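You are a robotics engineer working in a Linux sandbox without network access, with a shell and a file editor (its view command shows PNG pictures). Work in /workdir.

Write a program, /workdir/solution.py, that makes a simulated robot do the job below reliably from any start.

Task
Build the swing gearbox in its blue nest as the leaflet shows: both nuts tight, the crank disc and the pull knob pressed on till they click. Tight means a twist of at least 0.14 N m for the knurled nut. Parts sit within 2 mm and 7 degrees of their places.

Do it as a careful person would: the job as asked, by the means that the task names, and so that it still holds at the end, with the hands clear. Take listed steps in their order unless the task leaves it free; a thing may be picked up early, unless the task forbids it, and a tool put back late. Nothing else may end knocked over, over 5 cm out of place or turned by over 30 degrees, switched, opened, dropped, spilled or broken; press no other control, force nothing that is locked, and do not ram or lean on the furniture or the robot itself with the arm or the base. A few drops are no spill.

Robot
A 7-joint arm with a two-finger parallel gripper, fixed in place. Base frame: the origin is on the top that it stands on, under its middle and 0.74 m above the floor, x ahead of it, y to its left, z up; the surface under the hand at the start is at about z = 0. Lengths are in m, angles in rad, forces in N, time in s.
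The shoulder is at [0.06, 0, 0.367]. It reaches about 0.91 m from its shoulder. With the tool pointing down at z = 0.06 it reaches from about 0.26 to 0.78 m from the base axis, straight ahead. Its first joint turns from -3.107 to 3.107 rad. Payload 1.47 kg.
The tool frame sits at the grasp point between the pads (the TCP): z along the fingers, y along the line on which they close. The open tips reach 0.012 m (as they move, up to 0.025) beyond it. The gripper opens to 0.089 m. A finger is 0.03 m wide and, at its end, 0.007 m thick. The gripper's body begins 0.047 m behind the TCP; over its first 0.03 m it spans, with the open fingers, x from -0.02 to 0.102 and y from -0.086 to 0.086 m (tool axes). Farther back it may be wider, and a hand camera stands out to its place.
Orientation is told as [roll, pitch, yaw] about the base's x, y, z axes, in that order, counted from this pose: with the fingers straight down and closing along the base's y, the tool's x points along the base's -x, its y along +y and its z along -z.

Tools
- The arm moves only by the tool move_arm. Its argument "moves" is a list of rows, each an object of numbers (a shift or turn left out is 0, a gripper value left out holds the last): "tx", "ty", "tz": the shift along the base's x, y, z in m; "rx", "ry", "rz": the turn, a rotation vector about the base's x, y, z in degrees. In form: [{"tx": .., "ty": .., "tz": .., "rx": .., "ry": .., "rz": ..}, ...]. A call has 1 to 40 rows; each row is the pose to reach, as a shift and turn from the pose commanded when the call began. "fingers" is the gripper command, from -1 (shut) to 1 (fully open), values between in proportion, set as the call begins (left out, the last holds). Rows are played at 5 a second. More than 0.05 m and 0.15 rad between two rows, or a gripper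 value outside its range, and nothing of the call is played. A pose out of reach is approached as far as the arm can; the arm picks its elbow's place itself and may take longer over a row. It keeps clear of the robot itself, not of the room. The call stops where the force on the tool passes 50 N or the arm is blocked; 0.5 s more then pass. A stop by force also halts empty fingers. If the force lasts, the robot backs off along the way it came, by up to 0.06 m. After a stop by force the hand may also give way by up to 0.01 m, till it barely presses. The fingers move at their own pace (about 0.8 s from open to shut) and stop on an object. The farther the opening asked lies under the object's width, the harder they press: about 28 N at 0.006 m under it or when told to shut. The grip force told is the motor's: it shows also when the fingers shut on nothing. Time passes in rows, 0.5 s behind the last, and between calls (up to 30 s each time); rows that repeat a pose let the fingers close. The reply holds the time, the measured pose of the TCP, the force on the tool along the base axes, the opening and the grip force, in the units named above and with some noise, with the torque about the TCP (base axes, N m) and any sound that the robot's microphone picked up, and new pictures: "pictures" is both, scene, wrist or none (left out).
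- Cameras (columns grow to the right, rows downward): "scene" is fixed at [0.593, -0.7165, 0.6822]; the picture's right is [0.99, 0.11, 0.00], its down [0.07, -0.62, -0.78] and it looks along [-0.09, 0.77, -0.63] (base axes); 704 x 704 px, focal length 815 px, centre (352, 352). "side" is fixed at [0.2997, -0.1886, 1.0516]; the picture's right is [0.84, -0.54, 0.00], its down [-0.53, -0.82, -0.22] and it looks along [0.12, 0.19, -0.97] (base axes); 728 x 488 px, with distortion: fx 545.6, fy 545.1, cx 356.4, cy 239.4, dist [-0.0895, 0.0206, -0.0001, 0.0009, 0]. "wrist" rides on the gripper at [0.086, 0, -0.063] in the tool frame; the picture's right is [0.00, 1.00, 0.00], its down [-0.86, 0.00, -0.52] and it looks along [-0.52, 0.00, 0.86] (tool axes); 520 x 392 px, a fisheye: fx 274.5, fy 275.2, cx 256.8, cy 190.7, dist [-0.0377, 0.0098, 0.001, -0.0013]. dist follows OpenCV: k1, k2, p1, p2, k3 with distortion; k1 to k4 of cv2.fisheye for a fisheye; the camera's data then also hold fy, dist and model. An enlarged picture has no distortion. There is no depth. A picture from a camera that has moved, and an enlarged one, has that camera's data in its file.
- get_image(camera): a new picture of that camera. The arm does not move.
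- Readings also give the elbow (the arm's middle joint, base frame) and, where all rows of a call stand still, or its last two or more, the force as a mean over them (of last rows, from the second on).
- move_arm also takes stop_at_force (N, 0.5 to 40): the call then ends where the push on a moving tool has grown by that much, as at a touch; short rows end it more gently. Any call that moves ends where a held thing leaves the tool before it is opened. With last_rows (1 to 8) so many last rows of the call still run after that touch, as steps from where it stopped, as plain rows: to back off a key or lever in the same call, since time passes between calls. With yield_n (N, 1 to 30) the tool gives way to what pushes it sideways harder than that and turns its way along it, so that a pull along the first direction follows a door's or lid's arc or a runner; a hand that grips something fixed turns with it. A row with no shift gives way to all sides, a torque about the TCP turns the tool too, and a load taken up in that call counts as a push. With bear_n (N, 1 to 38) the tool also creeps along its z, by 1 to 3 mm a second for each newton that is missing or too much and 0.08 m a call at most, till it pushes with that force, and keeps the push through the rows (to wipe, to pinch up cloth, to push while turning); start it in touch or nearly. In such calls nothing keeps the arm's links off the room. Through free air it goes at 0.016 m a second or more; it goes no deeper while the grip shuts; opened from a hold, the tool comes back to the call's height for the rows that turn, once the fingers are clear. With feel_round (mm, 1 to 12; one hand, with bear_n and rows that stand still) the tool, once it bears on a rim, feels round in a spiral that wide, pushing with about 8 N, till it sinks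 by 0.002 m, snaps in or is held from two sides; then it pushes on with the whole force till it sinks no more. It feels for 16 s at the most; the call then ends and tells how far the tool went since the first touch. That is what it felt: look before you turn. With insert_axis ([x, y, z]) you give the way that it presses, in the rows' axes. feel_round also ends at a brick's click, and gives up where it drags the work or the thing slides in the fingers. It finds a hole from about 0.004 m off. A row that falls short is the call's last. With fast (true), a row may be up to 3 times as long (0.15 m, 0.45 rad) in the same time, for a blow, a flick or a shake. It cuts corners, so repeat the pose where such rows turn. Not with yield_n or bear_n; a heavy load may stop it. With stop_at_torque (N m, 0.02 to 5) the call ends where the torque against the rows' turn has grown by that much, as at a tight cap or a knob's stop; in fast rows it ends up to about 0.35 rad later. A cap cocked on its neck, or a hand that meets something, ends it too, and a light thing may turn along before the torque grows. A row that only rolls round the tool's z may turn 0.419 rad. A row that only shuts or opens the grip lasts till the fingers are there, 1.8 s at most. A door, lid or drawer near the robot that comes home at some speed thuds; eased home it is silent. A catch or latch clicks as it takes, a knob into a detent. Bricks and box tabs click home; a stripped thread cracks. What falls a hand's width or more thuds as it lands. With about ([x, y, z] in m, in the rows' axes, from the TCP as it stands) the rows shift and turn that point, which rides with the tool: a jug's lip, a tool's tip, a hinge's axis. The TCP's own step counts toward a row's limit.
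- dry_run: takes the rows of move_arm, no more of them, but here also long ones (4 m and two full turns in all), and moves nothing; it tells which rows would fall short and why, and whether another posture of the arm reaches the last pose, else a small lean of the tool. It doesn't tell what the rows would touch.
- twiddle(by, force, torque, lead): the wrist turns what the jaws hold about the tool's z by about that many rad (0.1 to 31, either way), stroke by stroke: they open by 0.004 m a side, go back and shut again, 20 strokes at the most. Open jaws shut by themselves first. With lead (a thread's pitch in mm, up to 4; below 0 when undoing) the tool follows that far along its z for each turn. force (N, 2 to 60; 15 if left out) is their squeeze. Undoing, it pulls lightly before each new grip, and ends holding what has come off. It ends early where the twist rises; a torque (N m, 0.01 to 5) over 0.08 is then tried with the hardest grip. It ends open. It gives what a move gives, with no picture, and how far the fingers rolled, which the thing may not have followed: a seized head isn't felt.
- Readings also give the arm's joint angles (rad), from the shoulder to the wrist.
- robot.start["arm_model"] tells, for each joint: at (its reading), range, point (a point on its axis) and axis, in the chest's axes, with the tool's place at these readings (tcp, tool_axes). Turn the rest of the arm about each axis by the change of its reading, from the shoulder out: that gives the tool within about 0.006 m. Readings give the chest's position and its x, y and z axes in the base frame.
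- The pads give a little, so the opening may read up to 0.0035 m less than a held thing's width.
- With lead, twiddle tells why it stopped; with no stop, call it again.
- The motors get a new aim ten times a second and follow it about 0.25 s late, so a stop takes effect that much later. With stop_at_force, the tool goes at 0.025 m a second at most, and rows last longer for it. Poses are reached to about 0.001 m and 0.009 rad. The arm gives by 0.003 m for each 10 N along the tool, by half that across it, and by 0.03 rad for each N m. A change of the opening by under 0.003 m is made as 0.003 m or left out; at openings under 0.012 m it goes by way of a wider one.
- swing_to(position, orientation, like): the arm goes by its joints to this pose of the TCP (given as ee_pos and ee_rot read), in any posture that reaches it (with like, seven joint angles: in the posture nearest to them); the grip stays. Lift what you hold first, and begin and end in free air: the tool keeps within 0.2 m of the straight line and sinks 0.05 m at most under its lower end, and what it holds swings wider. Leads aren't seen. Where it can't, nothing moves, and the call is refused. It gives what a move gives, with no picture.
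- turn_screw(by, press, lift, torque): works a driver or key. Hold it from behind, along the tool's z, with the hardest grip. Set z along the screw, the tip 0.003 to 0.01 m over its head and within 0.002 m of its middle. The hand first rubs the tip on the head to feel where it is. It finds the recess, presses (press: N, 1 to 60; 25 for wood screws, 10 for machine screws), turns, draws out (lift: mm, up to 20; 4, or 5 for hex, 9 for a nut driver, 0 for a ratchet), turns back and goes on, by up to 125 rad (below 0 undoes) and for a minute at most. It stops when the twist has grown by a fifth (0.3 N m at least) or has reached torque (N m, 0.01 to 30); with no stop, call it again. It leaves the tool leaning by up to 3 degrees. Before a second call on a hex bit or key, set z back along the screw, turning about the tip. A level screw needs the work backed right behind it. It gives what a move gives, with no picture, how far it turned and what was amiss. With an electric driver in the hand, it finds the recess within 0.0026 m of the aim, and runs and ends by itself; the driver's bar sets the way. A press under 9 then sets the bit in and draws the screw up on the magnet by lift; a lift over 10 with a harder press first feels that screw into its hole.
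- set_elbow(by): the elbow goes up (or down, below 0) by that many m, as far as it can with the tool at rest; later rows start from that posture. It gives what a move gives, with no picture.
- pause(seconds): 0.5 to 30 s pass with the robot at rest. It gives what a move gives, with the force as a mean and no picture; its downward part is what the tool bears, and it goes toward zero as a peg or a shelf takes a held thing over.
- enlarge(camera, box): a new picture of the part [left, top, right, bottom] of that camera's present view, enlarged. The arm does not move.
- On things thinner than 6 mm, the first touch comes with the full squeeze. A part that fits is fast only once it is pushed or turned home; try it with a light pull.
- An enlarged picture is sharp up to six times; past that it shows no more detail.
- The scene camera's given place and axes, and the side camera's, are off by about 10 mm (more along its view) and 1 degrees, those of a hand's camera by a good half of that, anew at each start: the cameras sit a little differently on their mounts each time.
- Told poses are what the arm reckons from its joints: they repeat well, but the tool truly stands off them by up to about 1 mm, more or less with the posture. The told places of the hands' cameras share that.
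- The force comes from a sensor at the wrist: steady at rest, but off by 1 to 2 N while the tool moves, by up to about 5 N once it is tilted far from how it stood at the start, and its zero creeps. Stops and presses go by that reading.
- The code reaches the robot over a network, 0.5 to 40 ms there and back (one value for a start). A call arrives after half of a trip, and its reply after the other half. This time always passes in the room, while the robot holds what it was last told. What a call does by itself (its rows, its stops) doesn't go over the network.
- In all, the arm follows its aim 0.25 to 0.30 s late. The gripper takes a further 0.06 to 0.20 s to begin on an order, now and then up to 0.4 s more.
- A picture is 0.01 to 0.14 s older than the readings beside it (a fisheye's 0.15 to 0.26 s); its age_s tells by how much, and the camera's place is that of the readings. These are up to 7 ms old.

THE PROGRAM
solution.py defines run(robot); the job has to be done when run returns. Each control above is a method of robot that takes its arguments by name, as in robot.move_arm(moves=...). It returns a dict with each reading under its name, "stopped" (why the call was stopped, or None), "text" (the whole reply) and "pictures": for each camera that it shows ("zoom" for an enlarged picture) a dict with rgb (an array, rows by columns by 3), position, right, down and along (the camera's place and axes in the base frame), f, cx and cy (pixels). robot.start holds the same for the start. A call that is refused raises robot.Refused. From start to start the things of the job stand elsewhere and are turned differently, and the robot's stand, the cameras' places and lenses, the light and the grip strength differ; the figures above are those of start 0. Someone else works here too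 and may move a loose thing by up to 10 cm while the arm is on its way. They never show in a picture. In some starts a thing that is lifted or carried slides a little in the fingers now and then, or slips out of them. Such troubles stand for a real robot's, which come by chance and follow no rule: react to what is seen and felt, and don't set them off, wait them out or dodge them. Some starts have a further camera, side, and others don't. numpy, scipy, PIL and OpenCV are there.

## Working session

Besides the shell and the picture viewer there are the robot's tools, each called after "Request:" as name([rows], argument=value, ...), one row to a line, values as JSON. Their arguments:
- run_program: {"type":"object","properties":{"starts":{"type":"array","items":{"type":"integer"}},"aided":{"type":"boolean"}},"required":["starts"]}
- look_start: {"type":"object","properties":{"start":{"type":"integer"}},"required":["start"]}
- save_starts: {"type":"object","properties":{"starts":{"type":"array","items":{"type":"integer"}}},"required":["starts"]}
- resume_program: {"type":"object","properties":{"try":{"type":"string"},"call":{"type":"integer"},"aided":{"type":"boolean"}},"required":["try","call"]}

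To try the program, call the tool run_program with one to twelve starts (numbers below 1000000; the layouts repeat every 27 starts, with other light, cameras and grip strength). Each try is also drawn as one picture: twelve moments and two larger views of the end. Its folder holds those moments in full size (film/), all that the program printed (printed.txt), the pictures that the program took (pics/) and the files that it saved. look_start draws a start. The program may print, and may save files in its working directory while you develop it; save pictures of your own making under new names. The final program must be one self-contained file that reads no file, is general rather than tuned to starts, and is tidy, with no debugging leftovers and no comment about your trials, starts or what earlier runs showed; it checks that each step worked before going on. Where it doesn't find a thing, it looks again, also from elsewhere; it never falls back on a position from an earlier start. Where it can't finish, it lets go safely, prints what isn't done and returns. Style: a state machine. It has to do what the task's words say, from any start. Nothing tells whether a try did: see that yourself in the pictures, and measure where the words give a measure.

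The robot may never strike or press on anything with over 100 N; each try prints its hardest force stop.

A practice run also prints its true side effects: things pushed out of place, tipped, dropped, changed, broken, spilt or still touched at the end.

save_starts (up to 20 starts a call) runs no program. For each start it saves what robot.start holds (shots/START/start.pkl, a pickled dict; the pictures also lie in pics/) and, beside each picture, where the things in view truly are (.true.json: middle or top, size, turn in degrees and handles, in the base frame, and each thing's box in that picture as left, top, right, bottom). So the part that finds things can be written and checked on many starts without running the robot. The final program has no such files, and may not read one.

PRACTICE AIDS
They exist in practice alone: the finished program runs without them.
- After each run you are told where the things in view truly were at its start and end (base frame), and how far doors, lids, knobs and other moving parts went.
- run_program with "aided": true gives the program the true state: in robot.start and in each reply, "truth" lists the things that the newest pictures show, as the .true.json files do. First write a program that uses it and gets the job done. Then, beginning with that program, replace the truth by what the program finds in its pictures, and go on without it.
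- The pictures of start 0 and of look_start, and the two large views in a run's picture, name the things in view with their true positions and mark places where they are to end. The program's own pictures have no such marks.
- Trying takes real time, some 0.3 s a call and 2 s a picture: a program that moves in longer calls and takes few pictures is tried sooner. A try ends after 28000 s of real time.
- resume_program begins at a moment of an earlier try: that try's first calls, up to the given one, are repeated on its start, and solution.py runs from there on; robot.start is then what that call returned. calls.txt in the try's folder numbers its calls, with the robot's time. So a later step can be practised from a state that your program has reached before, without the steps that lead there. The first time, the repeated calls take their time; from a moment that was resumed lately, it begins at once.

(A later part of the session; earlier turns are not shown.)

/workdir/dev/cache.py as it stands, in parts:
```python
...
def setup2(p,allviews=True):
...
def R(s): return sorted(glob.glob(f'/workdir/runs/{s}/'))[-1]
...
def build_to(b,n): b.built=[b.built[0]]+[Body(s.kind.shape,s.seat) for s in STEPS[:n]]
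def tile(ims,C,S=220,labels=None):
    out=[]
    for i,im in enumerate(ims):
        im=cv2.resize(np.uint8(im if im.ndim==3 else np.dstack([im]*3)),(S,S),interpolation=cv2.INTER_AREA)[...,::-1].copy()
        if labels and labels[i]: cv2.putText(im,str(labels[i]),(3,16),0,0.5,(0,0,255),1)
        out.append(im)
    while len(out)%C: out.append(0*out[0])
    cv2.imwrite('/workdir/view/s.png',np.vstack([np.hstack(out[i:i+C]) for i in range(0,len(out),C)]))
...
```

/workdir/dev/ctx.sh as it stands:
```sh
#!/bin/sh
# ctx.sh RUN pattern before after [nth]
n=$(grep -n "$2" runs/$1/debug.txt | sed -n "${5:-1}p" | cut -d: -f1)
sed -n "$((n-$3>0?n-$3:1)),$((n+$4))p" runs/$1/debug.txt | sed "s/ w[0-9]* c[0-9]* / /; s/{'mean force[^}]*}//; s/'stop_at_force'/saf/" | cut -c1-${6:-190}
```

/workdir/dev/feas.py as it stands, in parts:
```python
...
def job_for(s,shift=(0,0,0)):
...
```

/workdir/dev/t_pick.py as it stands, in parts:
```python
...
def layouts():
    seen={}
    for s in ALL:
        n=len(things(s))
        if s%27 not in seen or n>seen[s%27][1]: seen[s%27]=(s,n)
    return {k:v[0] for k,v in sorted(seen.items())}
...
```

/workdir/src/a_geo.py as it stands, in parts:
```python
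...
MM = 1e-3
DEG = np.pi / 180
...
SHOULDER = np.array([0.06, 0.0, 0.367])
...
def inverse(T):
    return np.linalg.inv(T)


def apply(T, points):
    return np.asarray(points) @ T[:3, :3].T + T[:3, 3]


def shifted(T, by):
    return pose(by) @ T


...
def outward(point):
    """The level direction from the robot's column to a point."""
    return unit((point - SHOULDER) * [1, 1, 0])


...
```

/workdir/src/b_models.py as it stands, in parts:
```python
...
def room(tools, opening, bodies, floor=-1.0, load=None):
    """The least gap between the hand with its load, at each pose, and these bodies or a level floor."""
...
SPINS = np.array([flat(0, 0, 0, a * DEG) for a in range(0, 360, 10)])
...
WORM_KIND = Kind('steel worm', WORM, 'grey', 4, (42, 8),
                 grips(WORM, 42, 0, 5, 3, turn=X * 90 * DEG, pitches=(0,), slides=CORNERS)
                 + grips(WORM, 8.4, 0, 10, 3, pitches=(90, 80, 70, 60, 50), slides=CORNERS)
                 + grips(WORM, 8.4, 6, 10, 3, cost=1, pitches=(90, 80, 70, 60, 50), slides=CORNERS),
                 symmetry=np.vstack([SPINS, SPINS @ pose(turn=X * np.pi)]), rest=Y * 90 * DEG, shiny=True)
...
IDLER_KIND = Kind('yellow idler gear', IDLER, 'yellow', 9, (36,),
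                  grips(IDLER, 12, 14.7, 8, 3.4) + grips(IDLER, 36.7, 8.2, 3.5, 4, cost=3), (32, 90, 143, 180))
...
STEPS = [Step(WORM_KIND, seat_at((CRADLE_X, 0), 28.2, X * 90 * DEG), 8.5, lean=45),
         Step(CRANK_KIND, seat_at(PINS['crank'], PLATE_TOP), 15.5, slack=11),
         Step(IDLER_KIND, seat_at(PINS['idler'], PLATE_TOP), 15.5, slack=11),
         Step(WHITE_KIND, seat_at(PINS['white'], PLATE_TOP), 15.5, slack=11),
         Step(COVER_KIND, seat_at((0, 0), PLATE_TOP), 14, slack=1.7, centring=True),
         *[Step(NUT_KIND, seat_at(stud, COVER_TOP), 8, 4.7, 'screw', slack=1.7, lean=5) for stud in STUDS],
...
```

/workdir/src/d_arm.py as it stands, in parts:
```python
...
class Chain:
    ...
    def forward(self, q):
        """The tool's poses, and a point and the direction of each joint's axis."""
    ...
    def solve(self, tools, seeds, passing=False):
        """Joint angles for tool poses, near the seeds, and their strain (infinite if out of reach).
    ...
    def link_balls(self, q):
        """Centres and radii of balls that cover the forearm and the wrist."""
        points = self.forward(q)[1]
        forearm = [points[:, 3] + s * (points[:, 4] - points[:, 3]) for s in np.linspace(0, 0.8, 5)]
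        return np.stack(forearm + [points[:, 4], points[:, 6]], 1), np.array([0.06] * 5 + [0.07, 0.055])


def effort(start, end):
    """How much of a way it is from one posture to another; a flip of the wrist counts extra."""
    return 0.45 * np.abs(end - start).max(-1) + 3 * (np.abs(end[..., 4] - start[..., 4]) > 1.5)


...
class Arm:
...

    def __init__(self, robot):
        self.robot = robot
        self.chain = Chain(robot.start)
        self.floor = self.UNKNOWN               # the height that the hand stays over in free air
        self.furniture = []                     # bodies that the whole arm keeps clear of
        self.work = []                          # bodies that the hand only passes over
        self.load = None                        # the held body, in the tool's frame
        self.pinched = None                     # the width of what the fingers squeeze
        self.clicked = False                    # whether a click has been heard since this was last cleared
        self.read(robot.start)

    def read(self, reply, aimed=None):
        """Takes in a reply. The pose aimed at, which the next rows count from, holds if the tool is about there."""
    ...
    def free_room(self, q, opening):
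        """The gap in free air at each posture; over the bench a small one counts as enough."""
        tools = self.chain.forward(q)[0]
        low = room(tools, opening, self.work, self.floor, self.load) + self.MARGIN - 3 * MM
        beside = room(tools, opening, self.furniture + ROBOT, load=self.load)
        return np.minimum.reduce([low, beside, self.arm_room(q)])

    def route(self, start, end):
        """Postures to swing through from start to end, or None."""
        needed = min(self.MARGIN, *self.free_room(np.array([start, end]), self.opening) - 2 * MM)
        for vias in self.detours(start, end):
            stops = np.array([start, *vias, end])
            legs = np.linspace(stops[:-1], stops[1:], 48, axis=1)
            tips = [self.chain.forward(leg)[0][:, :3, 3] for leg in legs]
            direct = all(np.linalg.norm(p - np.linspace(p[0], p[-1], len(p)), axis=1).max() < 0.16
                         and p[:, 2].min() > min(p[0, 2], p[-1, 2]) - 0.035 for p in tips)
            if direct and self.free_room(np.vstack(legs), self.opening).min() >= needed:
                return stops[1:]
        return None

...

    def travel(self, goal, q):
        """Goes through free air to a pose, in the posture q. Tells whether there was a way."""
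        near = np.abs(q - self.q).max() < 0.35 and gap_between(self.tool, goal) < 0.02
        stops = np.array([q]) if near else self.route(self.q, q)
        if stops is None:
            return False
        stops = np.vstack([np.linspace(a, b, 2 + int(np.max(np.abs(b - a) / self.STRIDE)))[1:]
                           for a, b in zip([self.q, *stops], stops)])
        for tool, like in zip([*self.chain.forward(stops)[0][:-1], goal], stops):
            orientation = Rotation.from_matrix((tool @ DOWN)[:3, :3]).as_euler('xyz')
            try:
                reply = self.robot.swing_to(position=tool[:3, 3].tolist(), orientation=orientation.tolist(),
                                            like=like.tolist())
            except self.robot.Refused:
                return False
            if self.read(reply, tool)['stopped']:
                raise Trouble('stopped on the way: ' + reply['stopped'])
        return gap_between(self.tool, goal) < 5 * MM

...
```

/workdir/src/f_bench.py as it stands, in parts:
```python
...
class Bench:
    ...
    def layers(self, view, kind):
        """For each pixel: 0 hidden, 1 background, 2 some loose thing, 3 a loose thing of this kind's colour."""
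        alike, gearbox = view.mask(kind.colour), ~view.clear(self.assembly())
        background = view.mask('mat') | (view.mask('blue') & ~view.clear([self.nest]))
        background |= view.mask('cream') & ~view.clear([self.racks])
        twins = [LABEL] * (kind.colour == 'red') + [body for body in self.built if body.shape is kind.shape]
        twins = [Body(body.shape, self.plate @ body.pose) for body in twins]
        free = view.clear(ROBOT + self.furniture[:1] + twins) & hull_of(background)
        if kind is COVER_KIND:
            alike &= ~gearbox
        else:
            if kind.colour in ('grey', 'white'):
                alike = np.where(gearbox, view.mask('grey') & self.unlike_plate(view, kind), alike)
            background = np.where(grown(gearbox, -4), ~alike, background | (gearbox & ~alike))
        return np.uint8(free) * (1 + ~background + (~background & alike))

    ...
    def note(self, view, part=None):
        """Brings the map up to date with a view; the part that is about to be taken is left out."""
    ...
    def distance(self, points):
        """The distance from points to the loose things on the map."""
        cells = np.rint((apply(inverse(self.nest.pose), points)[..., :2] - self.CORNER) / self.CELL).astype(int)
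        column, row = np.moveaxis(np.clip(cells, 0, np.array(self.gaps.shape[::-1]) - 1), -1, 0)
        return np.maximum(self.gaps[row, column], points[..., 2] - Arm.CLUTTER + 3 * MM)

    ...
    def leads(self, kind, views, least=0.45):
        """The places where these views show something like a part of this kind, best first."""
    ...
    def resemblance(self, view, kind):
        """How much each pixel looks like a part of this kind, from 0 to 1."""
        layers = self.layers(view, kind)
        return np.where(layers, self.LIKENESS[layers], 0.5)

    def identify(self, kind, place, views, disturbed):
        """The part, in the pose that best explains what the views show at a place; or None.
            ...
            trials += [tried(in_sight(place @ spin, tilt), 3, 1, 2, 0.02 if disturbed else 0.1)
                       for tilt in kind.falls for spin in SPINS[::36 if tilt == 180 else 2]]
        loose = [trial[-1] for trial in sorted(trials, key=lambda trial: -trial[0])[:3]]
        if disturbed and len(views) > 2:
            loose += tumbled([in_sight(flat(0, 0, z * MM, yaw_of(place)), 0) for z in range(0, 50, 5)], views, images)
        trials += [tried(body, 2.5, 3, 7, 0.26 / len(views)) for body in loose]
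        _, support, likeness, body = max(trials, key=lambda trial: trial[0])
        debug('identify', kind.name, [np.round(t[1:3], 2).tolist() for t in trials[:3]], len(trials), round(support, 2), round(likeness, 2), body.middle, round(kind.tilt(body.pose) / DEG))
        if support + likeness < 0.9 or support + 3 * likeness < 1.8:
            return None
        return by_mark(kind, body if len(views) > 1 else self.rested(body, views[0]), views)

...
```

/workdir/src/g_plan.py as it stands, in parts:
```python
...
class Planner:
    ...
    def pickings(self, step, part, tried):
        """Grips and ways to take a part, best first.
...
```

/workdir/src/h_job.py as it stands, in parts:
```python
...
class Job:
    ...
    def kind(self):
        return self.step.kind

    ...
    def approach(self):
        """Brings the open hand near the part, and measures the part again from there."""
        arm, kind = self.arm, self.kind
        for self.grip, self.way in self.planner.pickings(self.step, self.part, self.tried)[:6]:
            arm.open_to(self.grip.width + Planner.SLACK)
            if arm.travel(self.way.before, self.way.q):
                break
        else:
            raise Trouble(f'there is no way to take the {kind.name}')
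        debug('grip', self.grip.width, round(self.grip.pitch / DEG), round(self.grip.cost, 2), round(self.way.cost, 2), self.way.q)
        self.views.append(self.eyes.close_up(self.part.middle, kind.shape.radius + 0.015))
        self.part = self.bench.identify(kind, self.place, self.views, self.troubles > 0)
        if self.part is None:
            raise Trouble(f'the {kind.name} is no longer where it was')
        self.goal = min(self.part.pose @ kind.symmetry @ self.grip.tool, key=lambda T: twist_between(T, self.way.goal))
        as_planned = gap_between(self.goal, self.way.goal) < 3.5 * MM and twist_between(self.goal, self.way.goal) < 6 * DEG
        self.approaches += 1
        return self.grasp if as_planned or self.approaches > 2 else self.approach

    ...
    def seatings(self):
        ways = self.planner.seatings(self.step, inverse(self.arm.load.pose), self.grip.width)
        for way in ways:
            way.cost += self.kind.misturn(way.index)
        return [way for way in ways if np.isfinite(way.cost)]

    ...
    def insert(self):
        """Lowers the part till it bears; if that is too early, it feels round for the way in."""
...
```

View /workdir/shots/23/pics/000_scene.png

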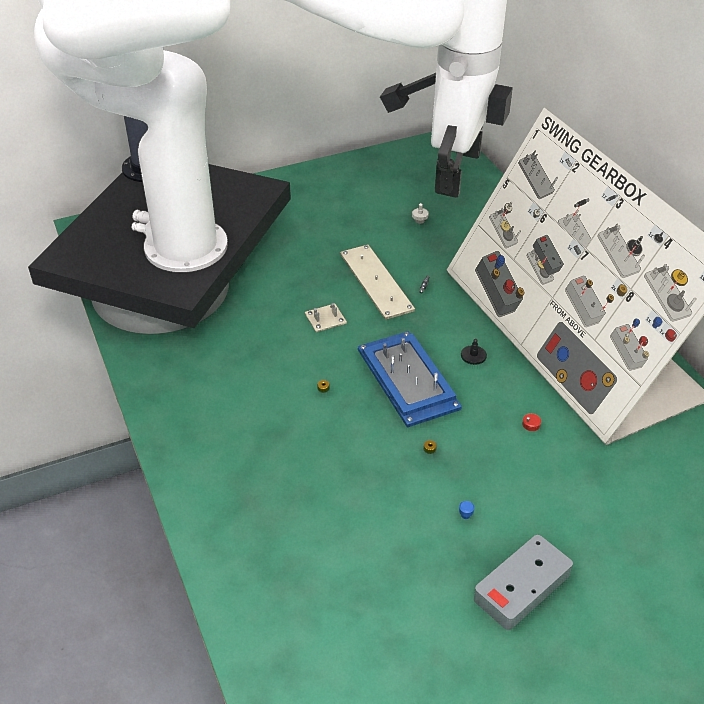

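```bash
cd /workdir && dev/ctx.sh 023_start131 "#124 " 0 10; cat > /tmp/r.py <<'E'
from dev.cache import *
p=R('023_start131'); j,V=setup2(p); L=j.L; a=j.arm; b=j.bench; build_to(b,2)
def rooms(q,op):
    T=a.chain.forward(q)[0]; c,r=a.chain.link_balls(q)
    return np.array([room(T,op,a.furniture[:1]),room(T,op,a.furniture[1:2]),(a.furniture[0].distance(c)-r).min(1)])/MM
for i in list(range(110,118))+list(range(124,132)):
    if L[i][0]!='swing_to': continue
    q0=np.array(next(r for n,k,r in L[i-1::-1] if 'ee_pos' in r)['joint angles']); q1=np.array(L[i][2]['joint angles'])
    R_=rooms(np.linspace(q0,q1,40),L[i][2]['opening']); print(i,R_.min(1),R_.argmin(1))
v=V(78); part=b.identify(IDLER_KIND,b.leads(IDLER_KIND,[v],0.3)[0],[v],False); b.note(v,part)
print('in leaflet frame',apply(inverse(a.furniture[1].pose),part.middle)/MM, 'robot',apply(inverse(a.furniture[1].pose),SHOULDER)/MM)
print('q',a.q,rooms(a.q[None],0.02).ravel())
for g,w in j.planner.pickings(STEPS[2],part,[])[:14]:
    r=a.route(a.q,w.q); print(round(w.cost,1),round(g.pitch/DEG),w.q,rooms(w.q[None],0.021).ravel(),None if r is None else len(r))
E
./py /tmp/r.py
```

```text
  #124 swing  t185.0 p[0.4829, 0.3571, 0.383] r[-0.01  0.05  2.7 ] F[-0.1, 0.3, 0.0] o0.0121 g18.5    dq 0.00
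  #125 swing  t185.9 p[0.5131, 0.2878, 0.3836] r[-0.    0.05  2.47] F[-0.1, 0.0, -0.1] o0.0121 g18.9    dq 0.07
  #126 swing  t186.8 p[0.5311, 0.217, 0.385] r[-0.01  0.05  2.24] F[-0.2, 0.2, 0.0] o0.0121 g18.5    dq 0.01
  #127 swing  t187.8 p[0.5377, 0.1462, 0.3861] r[-0.    0.05  2.  ] F[0.0, 0.3, -0.2] o0.0121 g18.8    dq 0.08
  #128 swing  t188.7 p[0.535, 0.079, 0.3886] r[-0.    0.05  1.76] F[0.4, 0.2, 0.2] o0.0121 g18.3    dq 0.14
  #129 swing  t189.8 p[0.5217, 0.0152, 0.3899] r[-0.    0.05  1.54] F[0.0, 0.0, -0.1] o0.0121 g18.9    dq 0.21
  #130 swing  t191.0 p[0.5004, -0.044, 0.3918] r[0.   0.05 1.3 ] F[-0.3, 0.3, -0.2] o0.0121 g19.0    dq 0.03
  #131 swing  t193.6 p[0.4412, -0.0384, 0.0921] r[-0.    0.05  1.3 ] F[0.1, 0.4, 0.2] o0.0121 g18.5    dq 0.01
STATE aim
  #133 enlarge
held [(np.float64(0.71), array([ 0.7, -0. , -0.4]), array([-0. , -0.3, -0. ])), (np.float64(0.71), array([ 0.7, -0. , -0.5]), array([-0. , -0.3, -0. ]))]
110 [13.49 53.17 48.61] [14  7  5]
111 [134.97 210.41 256.07] [39 39 39]
112 [124.55 201.88 245.75] [39 39 39]
113 [113.89 193.23 235.16] [39 39 39]
114 [103.92 185.31 225.15] [39 39 39]
115 [ 95.14 178.96 215.91] [39 39 39]
116 [ 89.02 174.76 208.43] [39 39 39]
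117 [ 7.23 17.01 14.5 ] [26 30 31]
124 [ 3.48 13.63 11.78] [11  8  7]
125 [ 92.93 161.77 213.29] [39 39 32]
126 [ 92.93 159.13 213.46] [ 0 32  0]
127 [100.78 159.59 219.08] [0 0 0]
128 [126.23 171.12 232.74] [0 0 0]
129 [164.64 195.63 255.03] [0 0 0]
130 [213.25 232.68 285.74] [0 0 0]
131 [163.   161.39 197.14] [39 39 39]
in leaflet frame [-259.84   98.82    9.57] robot [-338.13 -393.77  367.16]
q [0.74 0.49 0.   1.99 0.   0.66 2.49] [24.   81.2  24.59]
3.2 3 [ 0.75  0.53 -0.04  2.18 -0.06  0.41  1.04] [15.59 24.9  17.34] None
3.4 3 [ 0.74  0.52 -0.04  2.19 -0.05  0.39  0.86] [17.61 31.25 16.3 ] None
3.9 3 [ 0.76  0.54 -0.04  2.16 -0.07  0.42  1.23] [ 9.11 20.43 17.9 ] None
5.4 8 [ 0.83  0.53 -0.12  2.19 -0.17  0.35  1.15] [13.44 19.95 18.25] None
6.7 14 [ 0.98  0.53 -0.26  2.23 -0.3   0.27  1.32] [13.94 28.68 34.18] None
6.8 14 [ 0.98  0.53 -0.27  2.27 -0.25  0.2   1.1 ] [16.58 34.65 32.46] None
6.5 3 [ 0.74  0.52 -0.04  2.19 -0.05  0.39 -2.28] [ 5.22 57.11 16.34] 4
6.9 14 [ 0.78  0.65 -0.06  1.89 -0.13  0.81 -0.47] [14.7  55.07 15.4 ] None
7.2 8 [ 0.83  0.54 -0.12  2.17 -0.18  0.38  1.34] [ 6.44 15.12 18.84] None
7.3 14 [ 0.96  0.52 -0.25  2.3  -0.19  0.15  0.86] [ 9.34 42.21 30.04] 8
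7.0 14 [ 0.98  0.53 -0.27  2.27 -0.25  0.2  -2.04] [12.53 54.68 32.49] 4
7.6 14 [ 0.78  0.65 -0.06  1.89 -0.13  0.81  2.68] [14.7  55.07 15.43] 1
7.6 14 [ 0.96  0.54 -0.23  2.2  -0.33  0.34  1.52] [ 8.57 24.48 35.15] None
7.8 14 [ 0.76  0.66 -0.05  1.87 -0.09  0.84  2.8 ] [ 8.04 54.9  10.02] 1
```

```bash
cd /workdir && dev/ctx.sh 023_start132 "TROUBLE" 14 34 1 150; echo; dev/ctx.sh 023_start116 "STEP steel" 0 48 1 170
```

```text
  #17 swing  t24.6 p[0.8346, 0.048, 0.2121] r[-0.03  0.52  3.13] F[0.3, -0.1, 0.2] o0.0887 g0.0    dq 0.01
  #19 enlarge
  #20 get_image
STATE find
STATE find
  #21 swing  t28.7 p[0.8178, 0.0414, 0.3249] r[-0.    0.45 -3.1 ] F[0.1, -0.3, -0.3] o0.0887 g0.0    dq 0.00
  #22 swing  t29.9 p[0.7391, 0.0146, 0.298] r[ 0.02  0.13 -2.97] F[0.2, -0.2, 0.3] o0.0887 g0.1    dq 0.02
  #23 swing  t30.9 p[0.6468, -0.0082, 0.2691] r[-0.05 -0.18 -2.82] F[0.0, -0.4, -0.4] o0.0887 g0.1    dq 0.04
  #24 swing  t31.9 p[0.6231, -0.012, 0.1425] r[-0.08 -0.25 -2.78] F[-0.1, -0.3, -0.2] o0.0887 g0.2    dq 0.00
  #26 enlarge
identify steel worm [[0.42, 0.35], [0.44, 0.35]] 2 0.42 0.35 [0.648 0.004 0.004] 0
identify steel worm [[0.37, 0.32], [0.39, 0.33]] 2 0.37 0.32 [0.672 0.029 0.004] 0
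identify steel worm [[0.32, 0.61], [0.41, 0.58]] 2 0.32 0.61 [ 0.544 -0.007  0.004] 0
STATE approach
TROUBLE there is no way to take the steel worm
STATE recover
STATE find
STATE look_round
  #27 swing  t35.4 p[0.6459, -0.0111, 0.2467] r[0.   0.   3.14] F[0.1, 0.0, 0.1] o0.0887 g0.1    dq 0.01
  #29 enlarge
  #30 get_image
STATE find
  #31 swing  t39.2 p[0.4972, 0.0095, 0.1262] r[0.   0.   2.79] F[-0.1, -0.3, -0.1] o0.0887 g0.0    dq 0.05
  #33 enlarge
identify steel worm [[0.23, 0.13], [0.28, -0.25]] 2 0.23 0.13 [ 0.541 -0.002  0.004] 0
identify steel worm [[0.2, 0.35], [0.28, 0.5]] 2 0.2 0.35 [ 0.532 -0.048  0.004] 0
identify steel worm [[0.39, 0.33], [0.4, 0.33]] 2 0.39 0.33 [0.491 0.021 0.004] 0
STATE find
  #34 swing  t42.8 p[0.6177, -0.0163, 0.1421] r[-0.09 -0.25 -2.78] F[0.0, -0.2, 0.0] o0.0887 g0.0    dq 0.01
  #36 enlarge
identify steel worm [[0.4, 0.42], [0.38, 0.42]] 2 0.4 0.42 [ 0.642 -0.002  0.004] 0
identify steel worm [[0.39, 0.33], [0.39, 0.33]] 2 0.39 0.33 [0.668 0.024 0.004] 0
identify steel worm [[0.39, 0.42], [0.39, 0.41]] 2 0.39 0.42 [ 0.551 -0.028  0.004] 0
STATE find
  #37 swing  t46.4 p[0.3275, -0.3281, 0.1444] r[-0.24 -0.12 -2.78] F[-0.2, -0.3, -0.2] o0.0887 g0.1    dq 0.02
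  #38 swing  t48.2 p[0.0159, -0.249, 0.1186] r[-0.25  0.08 -2.8 ] F[0.0, -0.5, 0.1] o0.0887 g0.1    dq 0.20
  #40 enlarge
STATE find
  #41 swing  t52.4 p[0.2716, -0.1891, 0.1217] r[-0.13  0.01 -2.09] F[-0.1, -0.3, 0.1] o0.0887 g0.0    dq 0.06
  #42 swing  t55.0 p[0.3613, 0.0853, 0.1301] r[ 0.   0.  -1.4] F[-0.2, -0.2, 0.0] o0.0887 g0.1    dq 0.02
  #44 enlarge
identify steel worm [[0.14, 0.23], [0.15, 0.24]] 2 0.14 0.23 [0.363 0.162 0.004] 0
identify steel worm [[0.62, -0.18], [0.53, -0.13], [0.64, -0.18]] 4 0.62 -0.18 [0.291 0.067 0.02 ] 0
STATE find
STATE look_round
  #45 swing  t61.8 p[0.3136, 0.0554, 0.2464] r[-0.    0.    1.05] F[0.0, -0.2, -0.1] o0.0887 g0.1    dq 0.01
  #47 enlarge
  #48 get_image
STATE find

STEP steel worm
STATE find
  #14 swing  t16.0 p[0.1657, -0.3008, 0.1263] r[-0.    0.01  2.79] F[-0.1, 0.3, -0.5] o0.0889 g0.2    dq 0.32
  #16 enlarge
identify steel worm [[0.86, 0.86], [0.89, 0.86]] 2 0.86 0.86 [ 0.21  -0.316  0.005] 0
STATE approach
  #17 move_1 {'fingers': 0.146} t20.9 p[0.1661, -0.3004, 0.1262] r[-0.    0.    2.79] F[0.3, 0.0, -0.6] o0.0508 g0.1   
  #18 swing  t22.5 p[0.2099, -0.3153, 0.0671] r[ 0.   -0.   -2.66] F[0.3, -0.1, -0.6] o0.0508 g0.0    dq 0.02
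grip 0.042 0 0.19 9.19 [-1.129  0.273  0.     2.669  0.     0.2   -1.612]
  #20 enlarge
identify steel worm [[0.72, 0.81], [0.72, 0.81]] 2 0.72 0.81 [ 0.209 -0.316  0.006] 0
STATE grasp
  #21 move_1  t24.4 p[0.2095, -0.316, 0.0687] r[ 0.   -0.   -2.66] F[0.0, -0.5, -0.6] o0.0508 g0.0   
  #22 move_9 {saf: 3.5} t26.8 p[0.2097, -0.3159, 0.0266] r[ 0.   -0.   -2.66] F[0.1, -0.5, 0.2] o0.0508 g0.1   
  #23 move_1 {'fingers': -0.236} t28.4 p[0.2095, -0.3162, 0.0267] r[-0.    0.   -2.66] F[-0.2, -0.8, 0.0] o0.042 g27.4   
  #24 move_4 {saf: 12} t30.7 p[0.209, -0.3158, 0.0705] r[ 0.    0.   -2.66] F[0.0, -0.3, -0.2] o0.042 g27.2   
STATE carry
  #25 swing  t32.0 p[0.2347, -0.3703, 0.1204] r[-0.    0.   -2.66] F[-0.2, -0.7, -0.7] o0.042 g27.1    dq 0.00
  #26 swing  t34.3 p[0.2883, -0.2764, 0.0869] r[ 0.07 -0.08  2.31] F[0.2, 0.1, -0.6] o0.042 g27.4    dq 0.01
  #27 swing  t36.6 p[0.3467, -0.2178, 0.1263] r[-0.07  0.17  1.  ] F[0.0, -0.4, -0.4] o0.042 g27.2    dq 0.01
  #28 swing  t37.8 p[0.3907, -0.1958, 0.1251] r[-0.31 -0.04  0.39] F[-0.2, -0.8, 0.4] o0.042 g27.7    dq 0.01
  #29 swing  t39.1 p[0.3895, -0.1766, 0.1261] r[-0.35 -0.31 -0.22] F[1.1, 0.0, -0.6] o0.042 g27.7    dq 0.01
  #30 swing  t40.3 p[0.3422, -0.1526, 0.1278] r[-0.24 -0.54 -0.89] F[-0.5, -0.4, -0.2] o0.042 g27.4    dq 0.01
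  #31 swing  t41.5 p[0.2601, -0.1143, 0.1326] r[-0.03 -0.69 -1.63] F[0.0, -0.5, -0.4] o0.042 g26.8    dq 0.01
  #32 swing  t42.6 p[0.2084, -0.0842, 0.082] r[-0.03 -0.69 -1.63] F[0.4, -0.5, 0.2] o0.042 g27.0    dq 0.00
STATE aim
  #34 enlarge
held [(np.float64(0.77), array([-0.2, -0. ,  1.3]), array([ 0. ,  0. , -0.1])), (np.float64(0.79), array([ 2.9,  0. , -3. ]), array([ 0. , -0. ,  0.4]))]
  #35 enlarge
sight 0.78 [-1.29 -0.86  1.34 -0.06  0.1  -0.15  0.11  0.47 -0.03]
  #36 move_1  t44.6 p[0.2084, -0.0846, 0.0831] r[-0.03 -0.69 -1.63] F[0.0, -0.4, -0.2] o0.042 g27.7   
STATE insert
  #37 move_6 {saf: 3.5} t46.3 p[0.2073, -0.0842, 0.0575] r[-0.03 -0.69 -1.63] F[0.3, -0.7, 0.0] o0.042 g27.1   
  #38 move_8 {saf: 3.5} t48.5 p[0.2075, -0.0844, 0.0468] r[-0.03 -0.69 -1.63] F[0.3, -0.4, 0.2] o0.042 g27.2  stopped in row 8: the force on the tool changed by as much a
height 0.1 [-0.1 -0.1]
  #39 move_1 {'fingers': 0.124} t49.4 p[0.2076, -0.0843, 0.0467] r[-0.03 -0.69 -1.64] F[0.2, -0.2, -0.4] o0.05 g0.1   
  #40 move_3  t50.5 p[0.2077, -0.0841, 0.0824] r[-0.03 -0.69 -1.64] F[0.5, -0.2, -0.5] o0.05 g0.1   
STATE check
  #42 enlarge
sight 0.75 [-1.31 -0.81  1.3  -0.06  0.12 -0.15 -0.25  0.01  0.02]
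check 0.64 0.52 [0.7 0.4 0.4] 1.0 False
STATE begin_step
STEP black crank gear
STATE find
  #43 swing  t53.8 p[0.2483, -0.0281, 0.1197] r[-0.3  -0.18 -1.31] F[0.3, -0.6, -0.2] o0.05 g0.1    dq 0.01
  #44 swing  t55.5 p[0.3654, -0.0957, 0.1258] r[ 0.    0.   -1.05] F[-0.1, -0.7, -0.6] o0.05 g0.0    dq 0.02
  #46 enlarge
identify black crank gear [[0.59, 0.98], [0.63, 0.97]] 2 0.59 0.98 [ 0.344 -0.054  0.019] 0
STATE approach
```

```bash
cd /workdir && dev/ctx.sh 023_start116 "askew" 6 22 1 170; echo; dev/ctx.sh 023_start117 "did not close" 8 1 1 170; echo; grep -n "^grip\|TROUBLE\|^height\|STEP\|on the row\|STATE set_down" runs/023_start119/debug.txt | sed "s/ w[0-9]* c[0-9]* / /" | cut -c1-230 | head -12;  grep -n "^grip\|TROUBLE\|^height\|STEP\|on the row\|STATE set_down" runs/023_start132/debug.txt | sed "s/ w[0-9]* c[0-9]* / /" | cut -c1-230 | head -6; grep -h "^identify" runs/023_start*/debug.txt | python -c "
import sys,re,collections
D=collections.defaultdict(list)
for l in sys.stdin:
    m=re.match(r'identify (.*?) \[\[.*\]\] \d+ (\S+) (\S+) ',l); D[m[1]].append((round(float(m[2])+float(m[3]),2),float(m[2])))
for k,v in D.items(): print(k,len(v),[x for x in sorted(v) if 0.75<x[0]<1.35])
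"
```

```text
  #155 move_4 {saf: 12} t203.5 p[0.0526, -0.283, 0.0771] r[ 0.   -0.   -0.25] F[0.1, -0.3, -0.2] o0.0168 g21.6   
STATE carry
  #156 swing  t206.4 p[0.1828, -0.1329, 0.0879] r[0.   0.   2.55] F[0.2, -0.3, 0.1] o0.0168 g21.2    dq 0.11
STATE aim
  #158 enlarge
held [(np.float64(0.75), array([-0.5,  0.3,  0.7]), array([-0.1, -1.2, -0. ])), (np.float64(0.77), array([-0.8,  0.3,  0.9]), array([-0.1, -1.6, -0. ]))]
TROUBLE the knurled nut lies askew in the fingers
STATE recover
STATE carry
  #159 swing  t210.8 p[0.1822, -0.1322, 0.089] r[-0.    0.02  0.11] F[-0.2, -0.1, -0.3] o0.0168 g21.8    dq 0.03
STATE aim
  #161 enlarge
held [(np.float64(0.72), array([-0.1, -0.1,  0.1]), array([-0.1,  0.1, -0.1])), (np.float64(0.73), array([-0.2, -0.1,  0.2]), array([-0.1,  0.1, -0.1]))]
  #162 enlarge
sight 0.59 [-1.    0.89  0.52 -0.03 -0.08  0.01 -1.01  0.11 -0.42]
  #163 move_1  t212.9 p[0.1808, -0.1308, 0.0888] r[-0.    0.02  0.1 ] F[-0.1, -0.1, -0.1] o0.0168 g20.8   
STATE insert
  #164 move_8 {saf: 3.5} t215.1 p[0.1812, -0.1312, 0.077] r[-0.    0.02  0.1 ] F[0.2, 0.0, 0.9] o0.0168 g21.3  stopped in row 8: the force on the tool changed by as much 
height -0.3 [ 0.1 -0.6]
STATE tighten
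  #165 twidd {'by': 2.3, 'force': 15, 'torque': 0.19, 'lead': 0.8} t222.8 p[0.183, -0.1309, 0.0765] r[-0.01 -0.01 -2.2 ] F[-0.1, -0.3, 0.4] o0.0259 g0.0   
  #166 move_1  t223.6 p[0.1829, -0.1309, 0.0861] r[-0.01 -0.01 -2.2 ] F[-0.2, -0.4, -0.1] o0.0259 g0.0   
  #167 swing  t226.6 p[0.182, -0.1325, 0.0884] r[0.   0.02 0.11] F[-0.3, -0.4, -0.1] o0.0259 g0.1    dq 0.10
  #168 move_3 {saf: 3.5} t227.7 p[0.1807, -0.131, 0.0766] r[0.   0.02 0.1 ] F[0.0, -0.2, 0.1] o0.0259 g0.1   
  #169 twidd {'by': 2.3, 'force': 15, 'torque': 0.19, 'lead': 0.8} t235.6 p[0.1836, -0.1301, 0.0774] r[-0.01 -0.01 -2.2 ] F[-0.2, 0.1, -0.2] o0.0259 g0.0   
  #170 move_1  t236.4 p[0.1836, -0.1302, 0.0861] r[-0.01 -0.01 -2.2 ] F[-0.4, 0.0, -0.3] o0.0259 g0.1   
  #171 swing  t239.4 p[0.1818, -0.1322, 0.0885] r[-0.    0.02  0.11] F[0.0, 0.1, -0.2] o0.0259 g0.1    dq 0.14
  #172 move_3 {saf: 3.5} t240.6 p[0.181, -0.131, 0.0761] r[-0.    0.02  0.1 ] F[-0.1, -0.4, 0.3] o0.0259 g0.0   
  #173 twidd {'by': 2.3, 'force': 15, 'torque': 0.19, 'lead': 0.8} t269.0 p[0.1823, -0.1314, 0.0761] r[ 0.    0.01 -0.52] F[0.0, -0.5, 0.1] o0.0255 g0.0   

  #94 swing  t113.8 p[0.327, 0.0565, 0.0701] r[0.   0.   0.54] F[0.0, 0.2, 0.5] o0.017 g0.0    dq 0.01
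grip 0.009000000000000001 0 1.5 2.89 [0.211 0.126 0.001 2.927 0.014 0.088 2.804]
  #96 enlarge
identify white gear [[0.67, 0.98], [0.67, 0.98]] 2 0.67 0.98 [0.316 0.051 0.02 ] 0
STATE grasp
  #97 move_1  t115.9 p[0.3257, 0.0558, 0.0712] r[0.   0.   0.54] F[0.2, 0.1, 0.6] o0.017 g0.1   
  #98 move_6 {saf: 3.5} t117.6 p[0.3259, 0.0564, 0.0465] r[0.   0.   0.54] F[0.2, -0.1, 0.8] o0.017 g0.0   
  #99 move_1 {'fingers': -0.978} t118.7 p[0.3258, 0.0565, 0.0464] r[ 0.   -0.    0.54] F[0.3, -0.2, 0.7] o0.0 g21.1   
TROUBLE the fingers did not close on the white gear
STATE recover

15:STEP steel worm
28:grip 0.008400000000000001 60 5.48 18.32 [-2.082  0.55   0.085  2.561 -2.455 -0.517  0.109]
34:TROUBLE the fingers did not get down round the steel worm
55:grip 0.008400000000000001 60 4.48 21.78 [ 0.305  0.749 -0.86   2.416 -2.856 -0.577 -1.129]
76:height 1.6 [-0.2 -0.2]
89:STEP black crank gear
97:grip 0.0119 0 0.57 1.7 [ 0.105  0.462 -0.242  2.323 -2.855 -0.385 -0.432]
118:height 0.8 [0.2 0.3]
126:STEP yellow idler gear
133:grip 0.012 0 1.12 2.29 [-0.559  0.576 -0.242  2.11  -2.855 -0.486  0.499]
153:height 0.4 [0.1 0.1]
161:STEP white gear
15:STEP steel worm
36:TROUBLE there is no way to take the steel worm
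171:grip 0.042 0 0.83 5.34 [ 1.308  0.471  0.278  2.367  0.31   0.938 -2.805]
191:height 0.4 [0.2 0.1]
208:STEP black crank gear
216:grip 0.0119 0 0.57 0.95 [ 1.35   0.445  0.     2.33   0.001  0.368 -1.47 ]
steel worm 65 [(0.76, 0.3), (0.77, 0.37), (0.77, 0.42), (0.77, 0.43), (0.8, 0.31), (0.8, 0.33), (0.81, 0.33), (0.81, 0.39), (0.81, 0.43), (0.82, 0.4), (0.93, 0.32), (1.27, 0.65)]
black crank gear 32 []
yellow idler gear 31 [(1.17, 0.65), (1.22, 0.64), (1.33, 0.63)]
white gear 29 [(1.31, 0.53)]
cover 24 []
knurled nut 48 []
pull knob 24 []
crank disc 24 []
```

```bash
cd /workdir && ./py - <<'E'
from dev.cache import *
j,V=setup2(R('023_start132')); b=j.bench
vs=[*j.overview,V(26),V(33)]
print([l[:2,3] for l in b.leads(WORM_KIND,j.overview)])
tile([v.rgb for v in vs]+[b.resemblance(v,WORM_KIND)*255 for v in vs],4,420)
E
```

```text
[array([0.99, 0.05]), array([ 0.67, -0.45]), array([ 0.34, -0.43]), array([0.41, 0.52])]
```

View /workdir/view/s.png

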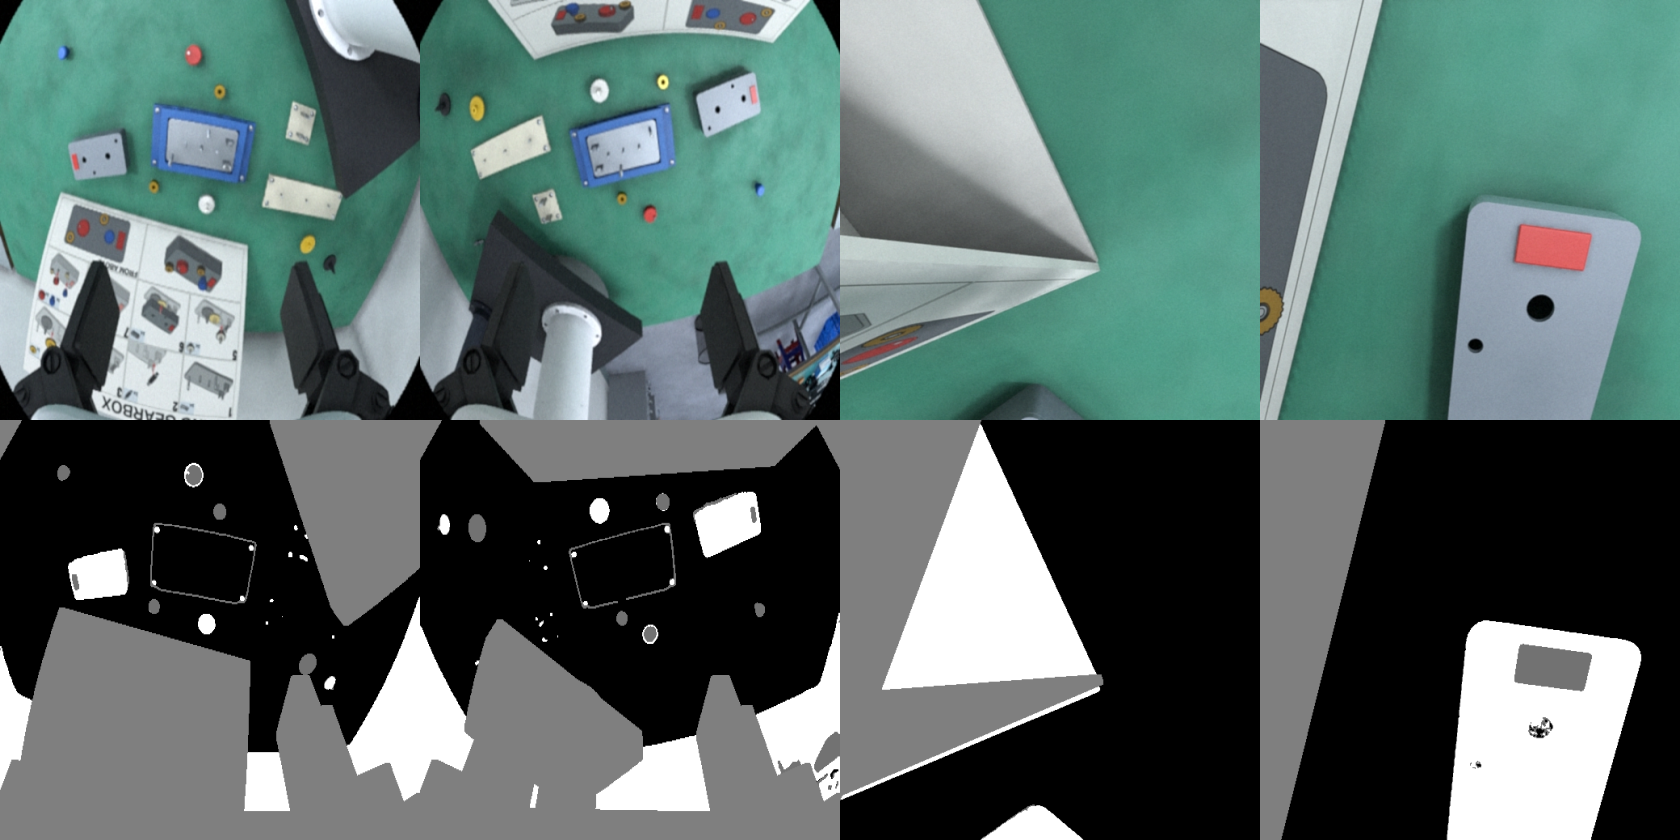

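```bash
cd /workdir && cat > /tmp/e.py <<'E'
import sys,re; sys.path.insert(0,'dev'); from sub import sub
s=open('src/d_arm.py').read()
old=s[s.index("    def route(self"):s.index("    def travel(self")]
sub('d_arm.py',[(old,'''    def passable(self, stops):
        """Whether the swings through these postures are direct and clear; only near its ends may the way be tight."""
        legs = np.linspace(stops[:-1], stops[1:], 48, axis=1)
        tips = [self.chain.forward(leg)[0][:, :3, 3] for leg in legs]
        if any(np.linalg.norm(p - np.linspace(p[0], p[-1], len(p)), axis=1).max() > 0.16
               or p[:, 2].min() < min(p[0, 2], p[-1, 2]) - 0.035 for p in tips):
            return False
        tips, gaps = np.vstack(tips), self.free_room(np.vstack(legs), self.opening)
        needed = np.min([gaps[i] - 2 * MM + 0.15 * np.linalg.norm(tips - tips[i], axis=1) for i in (0, -1)], 0)
        return np.all(gaps >= np.minimum(needed, self.MARGIN))

    def aside(self, q):
        """A posture near this one in which the hand has more room."""
        tool = self.chain.forward(q[None])[0][0]
        near, strain = self.chain.solve([shifted(tool, apply(spin, (0.08, 0, 0.03))) for spin in SPINS[::3]], q)
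        near = np.vstack([q, near[np.isfinite(strain)]])
        return near[np.argmax(self.free_room(near, self.opening) + self.free_room((near + q) / 2, self.opening))]

    def arches(self, start, end, rise, shares):
        """Postures at these shares of the way between two others, with the hand raised, and perhaps moved in or out."""
        share = np.array(shares)[:, None]
        seeds = start + share * (end - start)
        tools = self.chain.forward(seeds)[0]
        ends = self.chain.forward(np.array([start, end]))[0][:, 2, 3]
        tools[:, 2, 3] = ends[0] + share[:, 0] * (ends[1] - ends[0]) + rise
        for out, passing in itertools.product((0, 0.06, -0.06, -0.15), (False, True)):
            vias, strain = self.chain.solve([shifted(T, out * outward(T[:3, 3])) for T in tools], seeds, passing)
            if np.isfinite(strain).all():
                yield vias

    def routes(self, start, end):
        """Ever wider ways from one posture to another, as the postures to swing through."""
        yield np.array([start, end])
        for arches, sidestep in itertools.product((self.LOW_ARCHES, self.HIGH_ARCHES), (False, True)):
            first, last = ([start, self.aside(start)], [self.aside(end), end]) if sidestep else ([start], [end])
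            for arch in arches:
                for vias in self.arches(first[-1], last[0], *arch):
                    yield np.array([*first, *vias, *last])

'''),
("""        stops = np.array([q]) if near else self.route(self.q, q)
""","""        stops = np.array([self.q, q]) if near else next(filter(self.passable, self.routes(self.q, q)), None)
"""),
("for a, b in zip([self.q, *stops], stops)])","for a, b in zip(stops, stops[1:])])"),
("""
    def __init__(self, robot):
        self.robot = robot
        self.chain""","""    LOW_ARCHES = [(0.015, [0.5]), (0.04, [0.5]), (0.03, [0.3, 0.7]), (0.09, [0.5]), (0.05, [0, 0.5, 1])]
    HIGH_ARCHES = [(0.12, [0.1, 0.5, 0.9]), (0.2, [0, 0.5, 1]), (0.12, np.arange(7) / 6), (0.3, np.arange(7) / 6)]

    def __init__(self, robot):
        self.robot = robot
        self.chain"""),
])
sub('h_job.py',[("self.part, self.tried)[:6]:","self.part, self.tried)[:20]:")])
sub('f_bench.py',[("ROBOT + self.furniture[:1] + twins","ROBOT + self.furniture[:2] + twins"),
("support + likeness < 0.9 or","support + likeness < 0.9 + 0.15 * kind.shiny or")])
E
python /tmp/e.py; cat >> dev/cache.py <<'E'
def route(a,s,e): return next(filter(a.passable,a.routes(s,e)),None)
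E
cat > /tmp/r.py <<'E'
from dev.cache import *
from dev.t_pick import things,layouts,job_for,NAMES
import time
p=R('023_start131'); j,V=setup2(p); L=j.L; a=j.arm; b=j.bench; build_to(b,2)
v=V(78); part=b.identify(IDLER_KIND,b.leads(IDLER_KIND,[v],0.3)[0],[v],False); b.note(v,part)
def d(r): return None if r is None else (len(r),round(a.chain.forward(r)[0][:,2,3].max(),2))
for g,w in j.planner.pickings(STEPS[2],part,[])[:8]:
    t=time.time(); r=route(a,a.q,w.q); s=min(j.planner.seatings(STEPS[2],g.tool,g.width),key=lambda s:s.cost+.3*effort(w.q,s.q)); print(round(w.cost,1),round(g.pitch/DEG),d(r),d(route(a,w.q,s.q)),round(time.time()-t,1))
P=[]
for lay,s in layouts().items():
    j,T=job_for(s); P+=[apply(inverse(j.bench.nest.pose),T[n]['centre'])[:2] for n in NAMES]
P=np.array(P); print(np.sort(P,0)[[0,1,2,-3,-2,-1]])
E
./py /tmp/r.py
```

```text
3.2 3 (5, np.float64(0.16)) (7, np.float64(0.16)) 0.7
3.4 3 (5, np.float64(0.16)) (7, np.float64(0.16)) 0.7
3.9 3 (5, np.float64(0.16)) (7, np.float64(0.16)) 0.7
5.4 8 (5, np.float64(0.16)) (7, np.float64(0.31)) 1.1
6.7 14 (5, np.float64(0.16)) (5, np.float64(0.12)) 0.5
6.8 14 (5, np.float64(0.16)) (5, np.float64(0.12)) 0.5
6.5 3 (5, np.float64(0.16)) (5, np.float64(0.12)) 0.4
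6.9 14 (5, np.float64(0.16)) (5, np.float64(0.12)) 0.5
[[-0.41 -0.27]
 [-0.4  -0.24]
 [-0.39 -0.23]
 [ 0.37  0.2 ]
 [ 0.37  0.23]
 [ 0.38  0.27]]
```

```bash
cd /workdir && cat build.sh && wc -l src/*.py && ./build.sh && wc -l solution.py && python3 -c "import ast;ast.parse(open('solution.py').read())" && grep -n "debug\|open(" solution.py | head; ls; ls dev
```

```text
#!/bin/sh
cd /workdir
if [ -n "$1" ]; then cat src/[a-z]_*.py dev/wrap.py dev/$1.py > solution.py
else cat src/[a-z]_*.py | grep -v '^ *debug(' > solution.py; fi
python -c "import ast;ast.parse(open('solution.py').read())" && wc -l solution.py
   208 src/a_geo.py
   221 src/b_models.py
   279 src/c_vis.py
   292 src/d_arm.py
    93 src/e_eyes.py
   235 src/f_bench.py
   135 src/g_plan.py
   457 src/h_job.py
  1920 total
1910 solution.py
1910 solution.py
build.sh
dev
mont.py
pics
py
runs
shots
solution.py
src
start0
view
ba0.py
base.py
cache.py
colstat.py
ctx.sh
delta007.npy
dims.py
e1.py
e2.py
e3.py
e4.py
fall.pkl
feas.py
layouts.py
lg.py
off.py
pr.sh
r1.py
r2.py
r3.py
r4.py
r5.py
r6.py
r7.py
r8.py
r9.py
shots.py
sub.py
t_blk.py
t_cal.py
t_check.py
t_dims.py
t_dims2.py
t_dims3.py
t_f.py
t_f2.py
t_fall.py
t_first.py
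t_first2.py
t_heap.py
t_id.py
t_id2.py
t_id3.py
t_ik.py
t_l2.py
t_leads.py
t_nest.py
t_ov.py
t_ov2.py
t_pick.py
t_plan.py
t_q.py
t_r.py
t_rack.py
t_rad.py
t_reach.py
t_ref.py
t_ref2.py
t_ref3.py
t_reg.py
t_route.py
t_sd.py
t_show.py
t_small.py
t_small2.py
t_strip.py
t_sv.py
t_sw.py
t_tint.py
t_tr.py
t_w8.py
t_wall.py
trim3.npy
wrap.py
```

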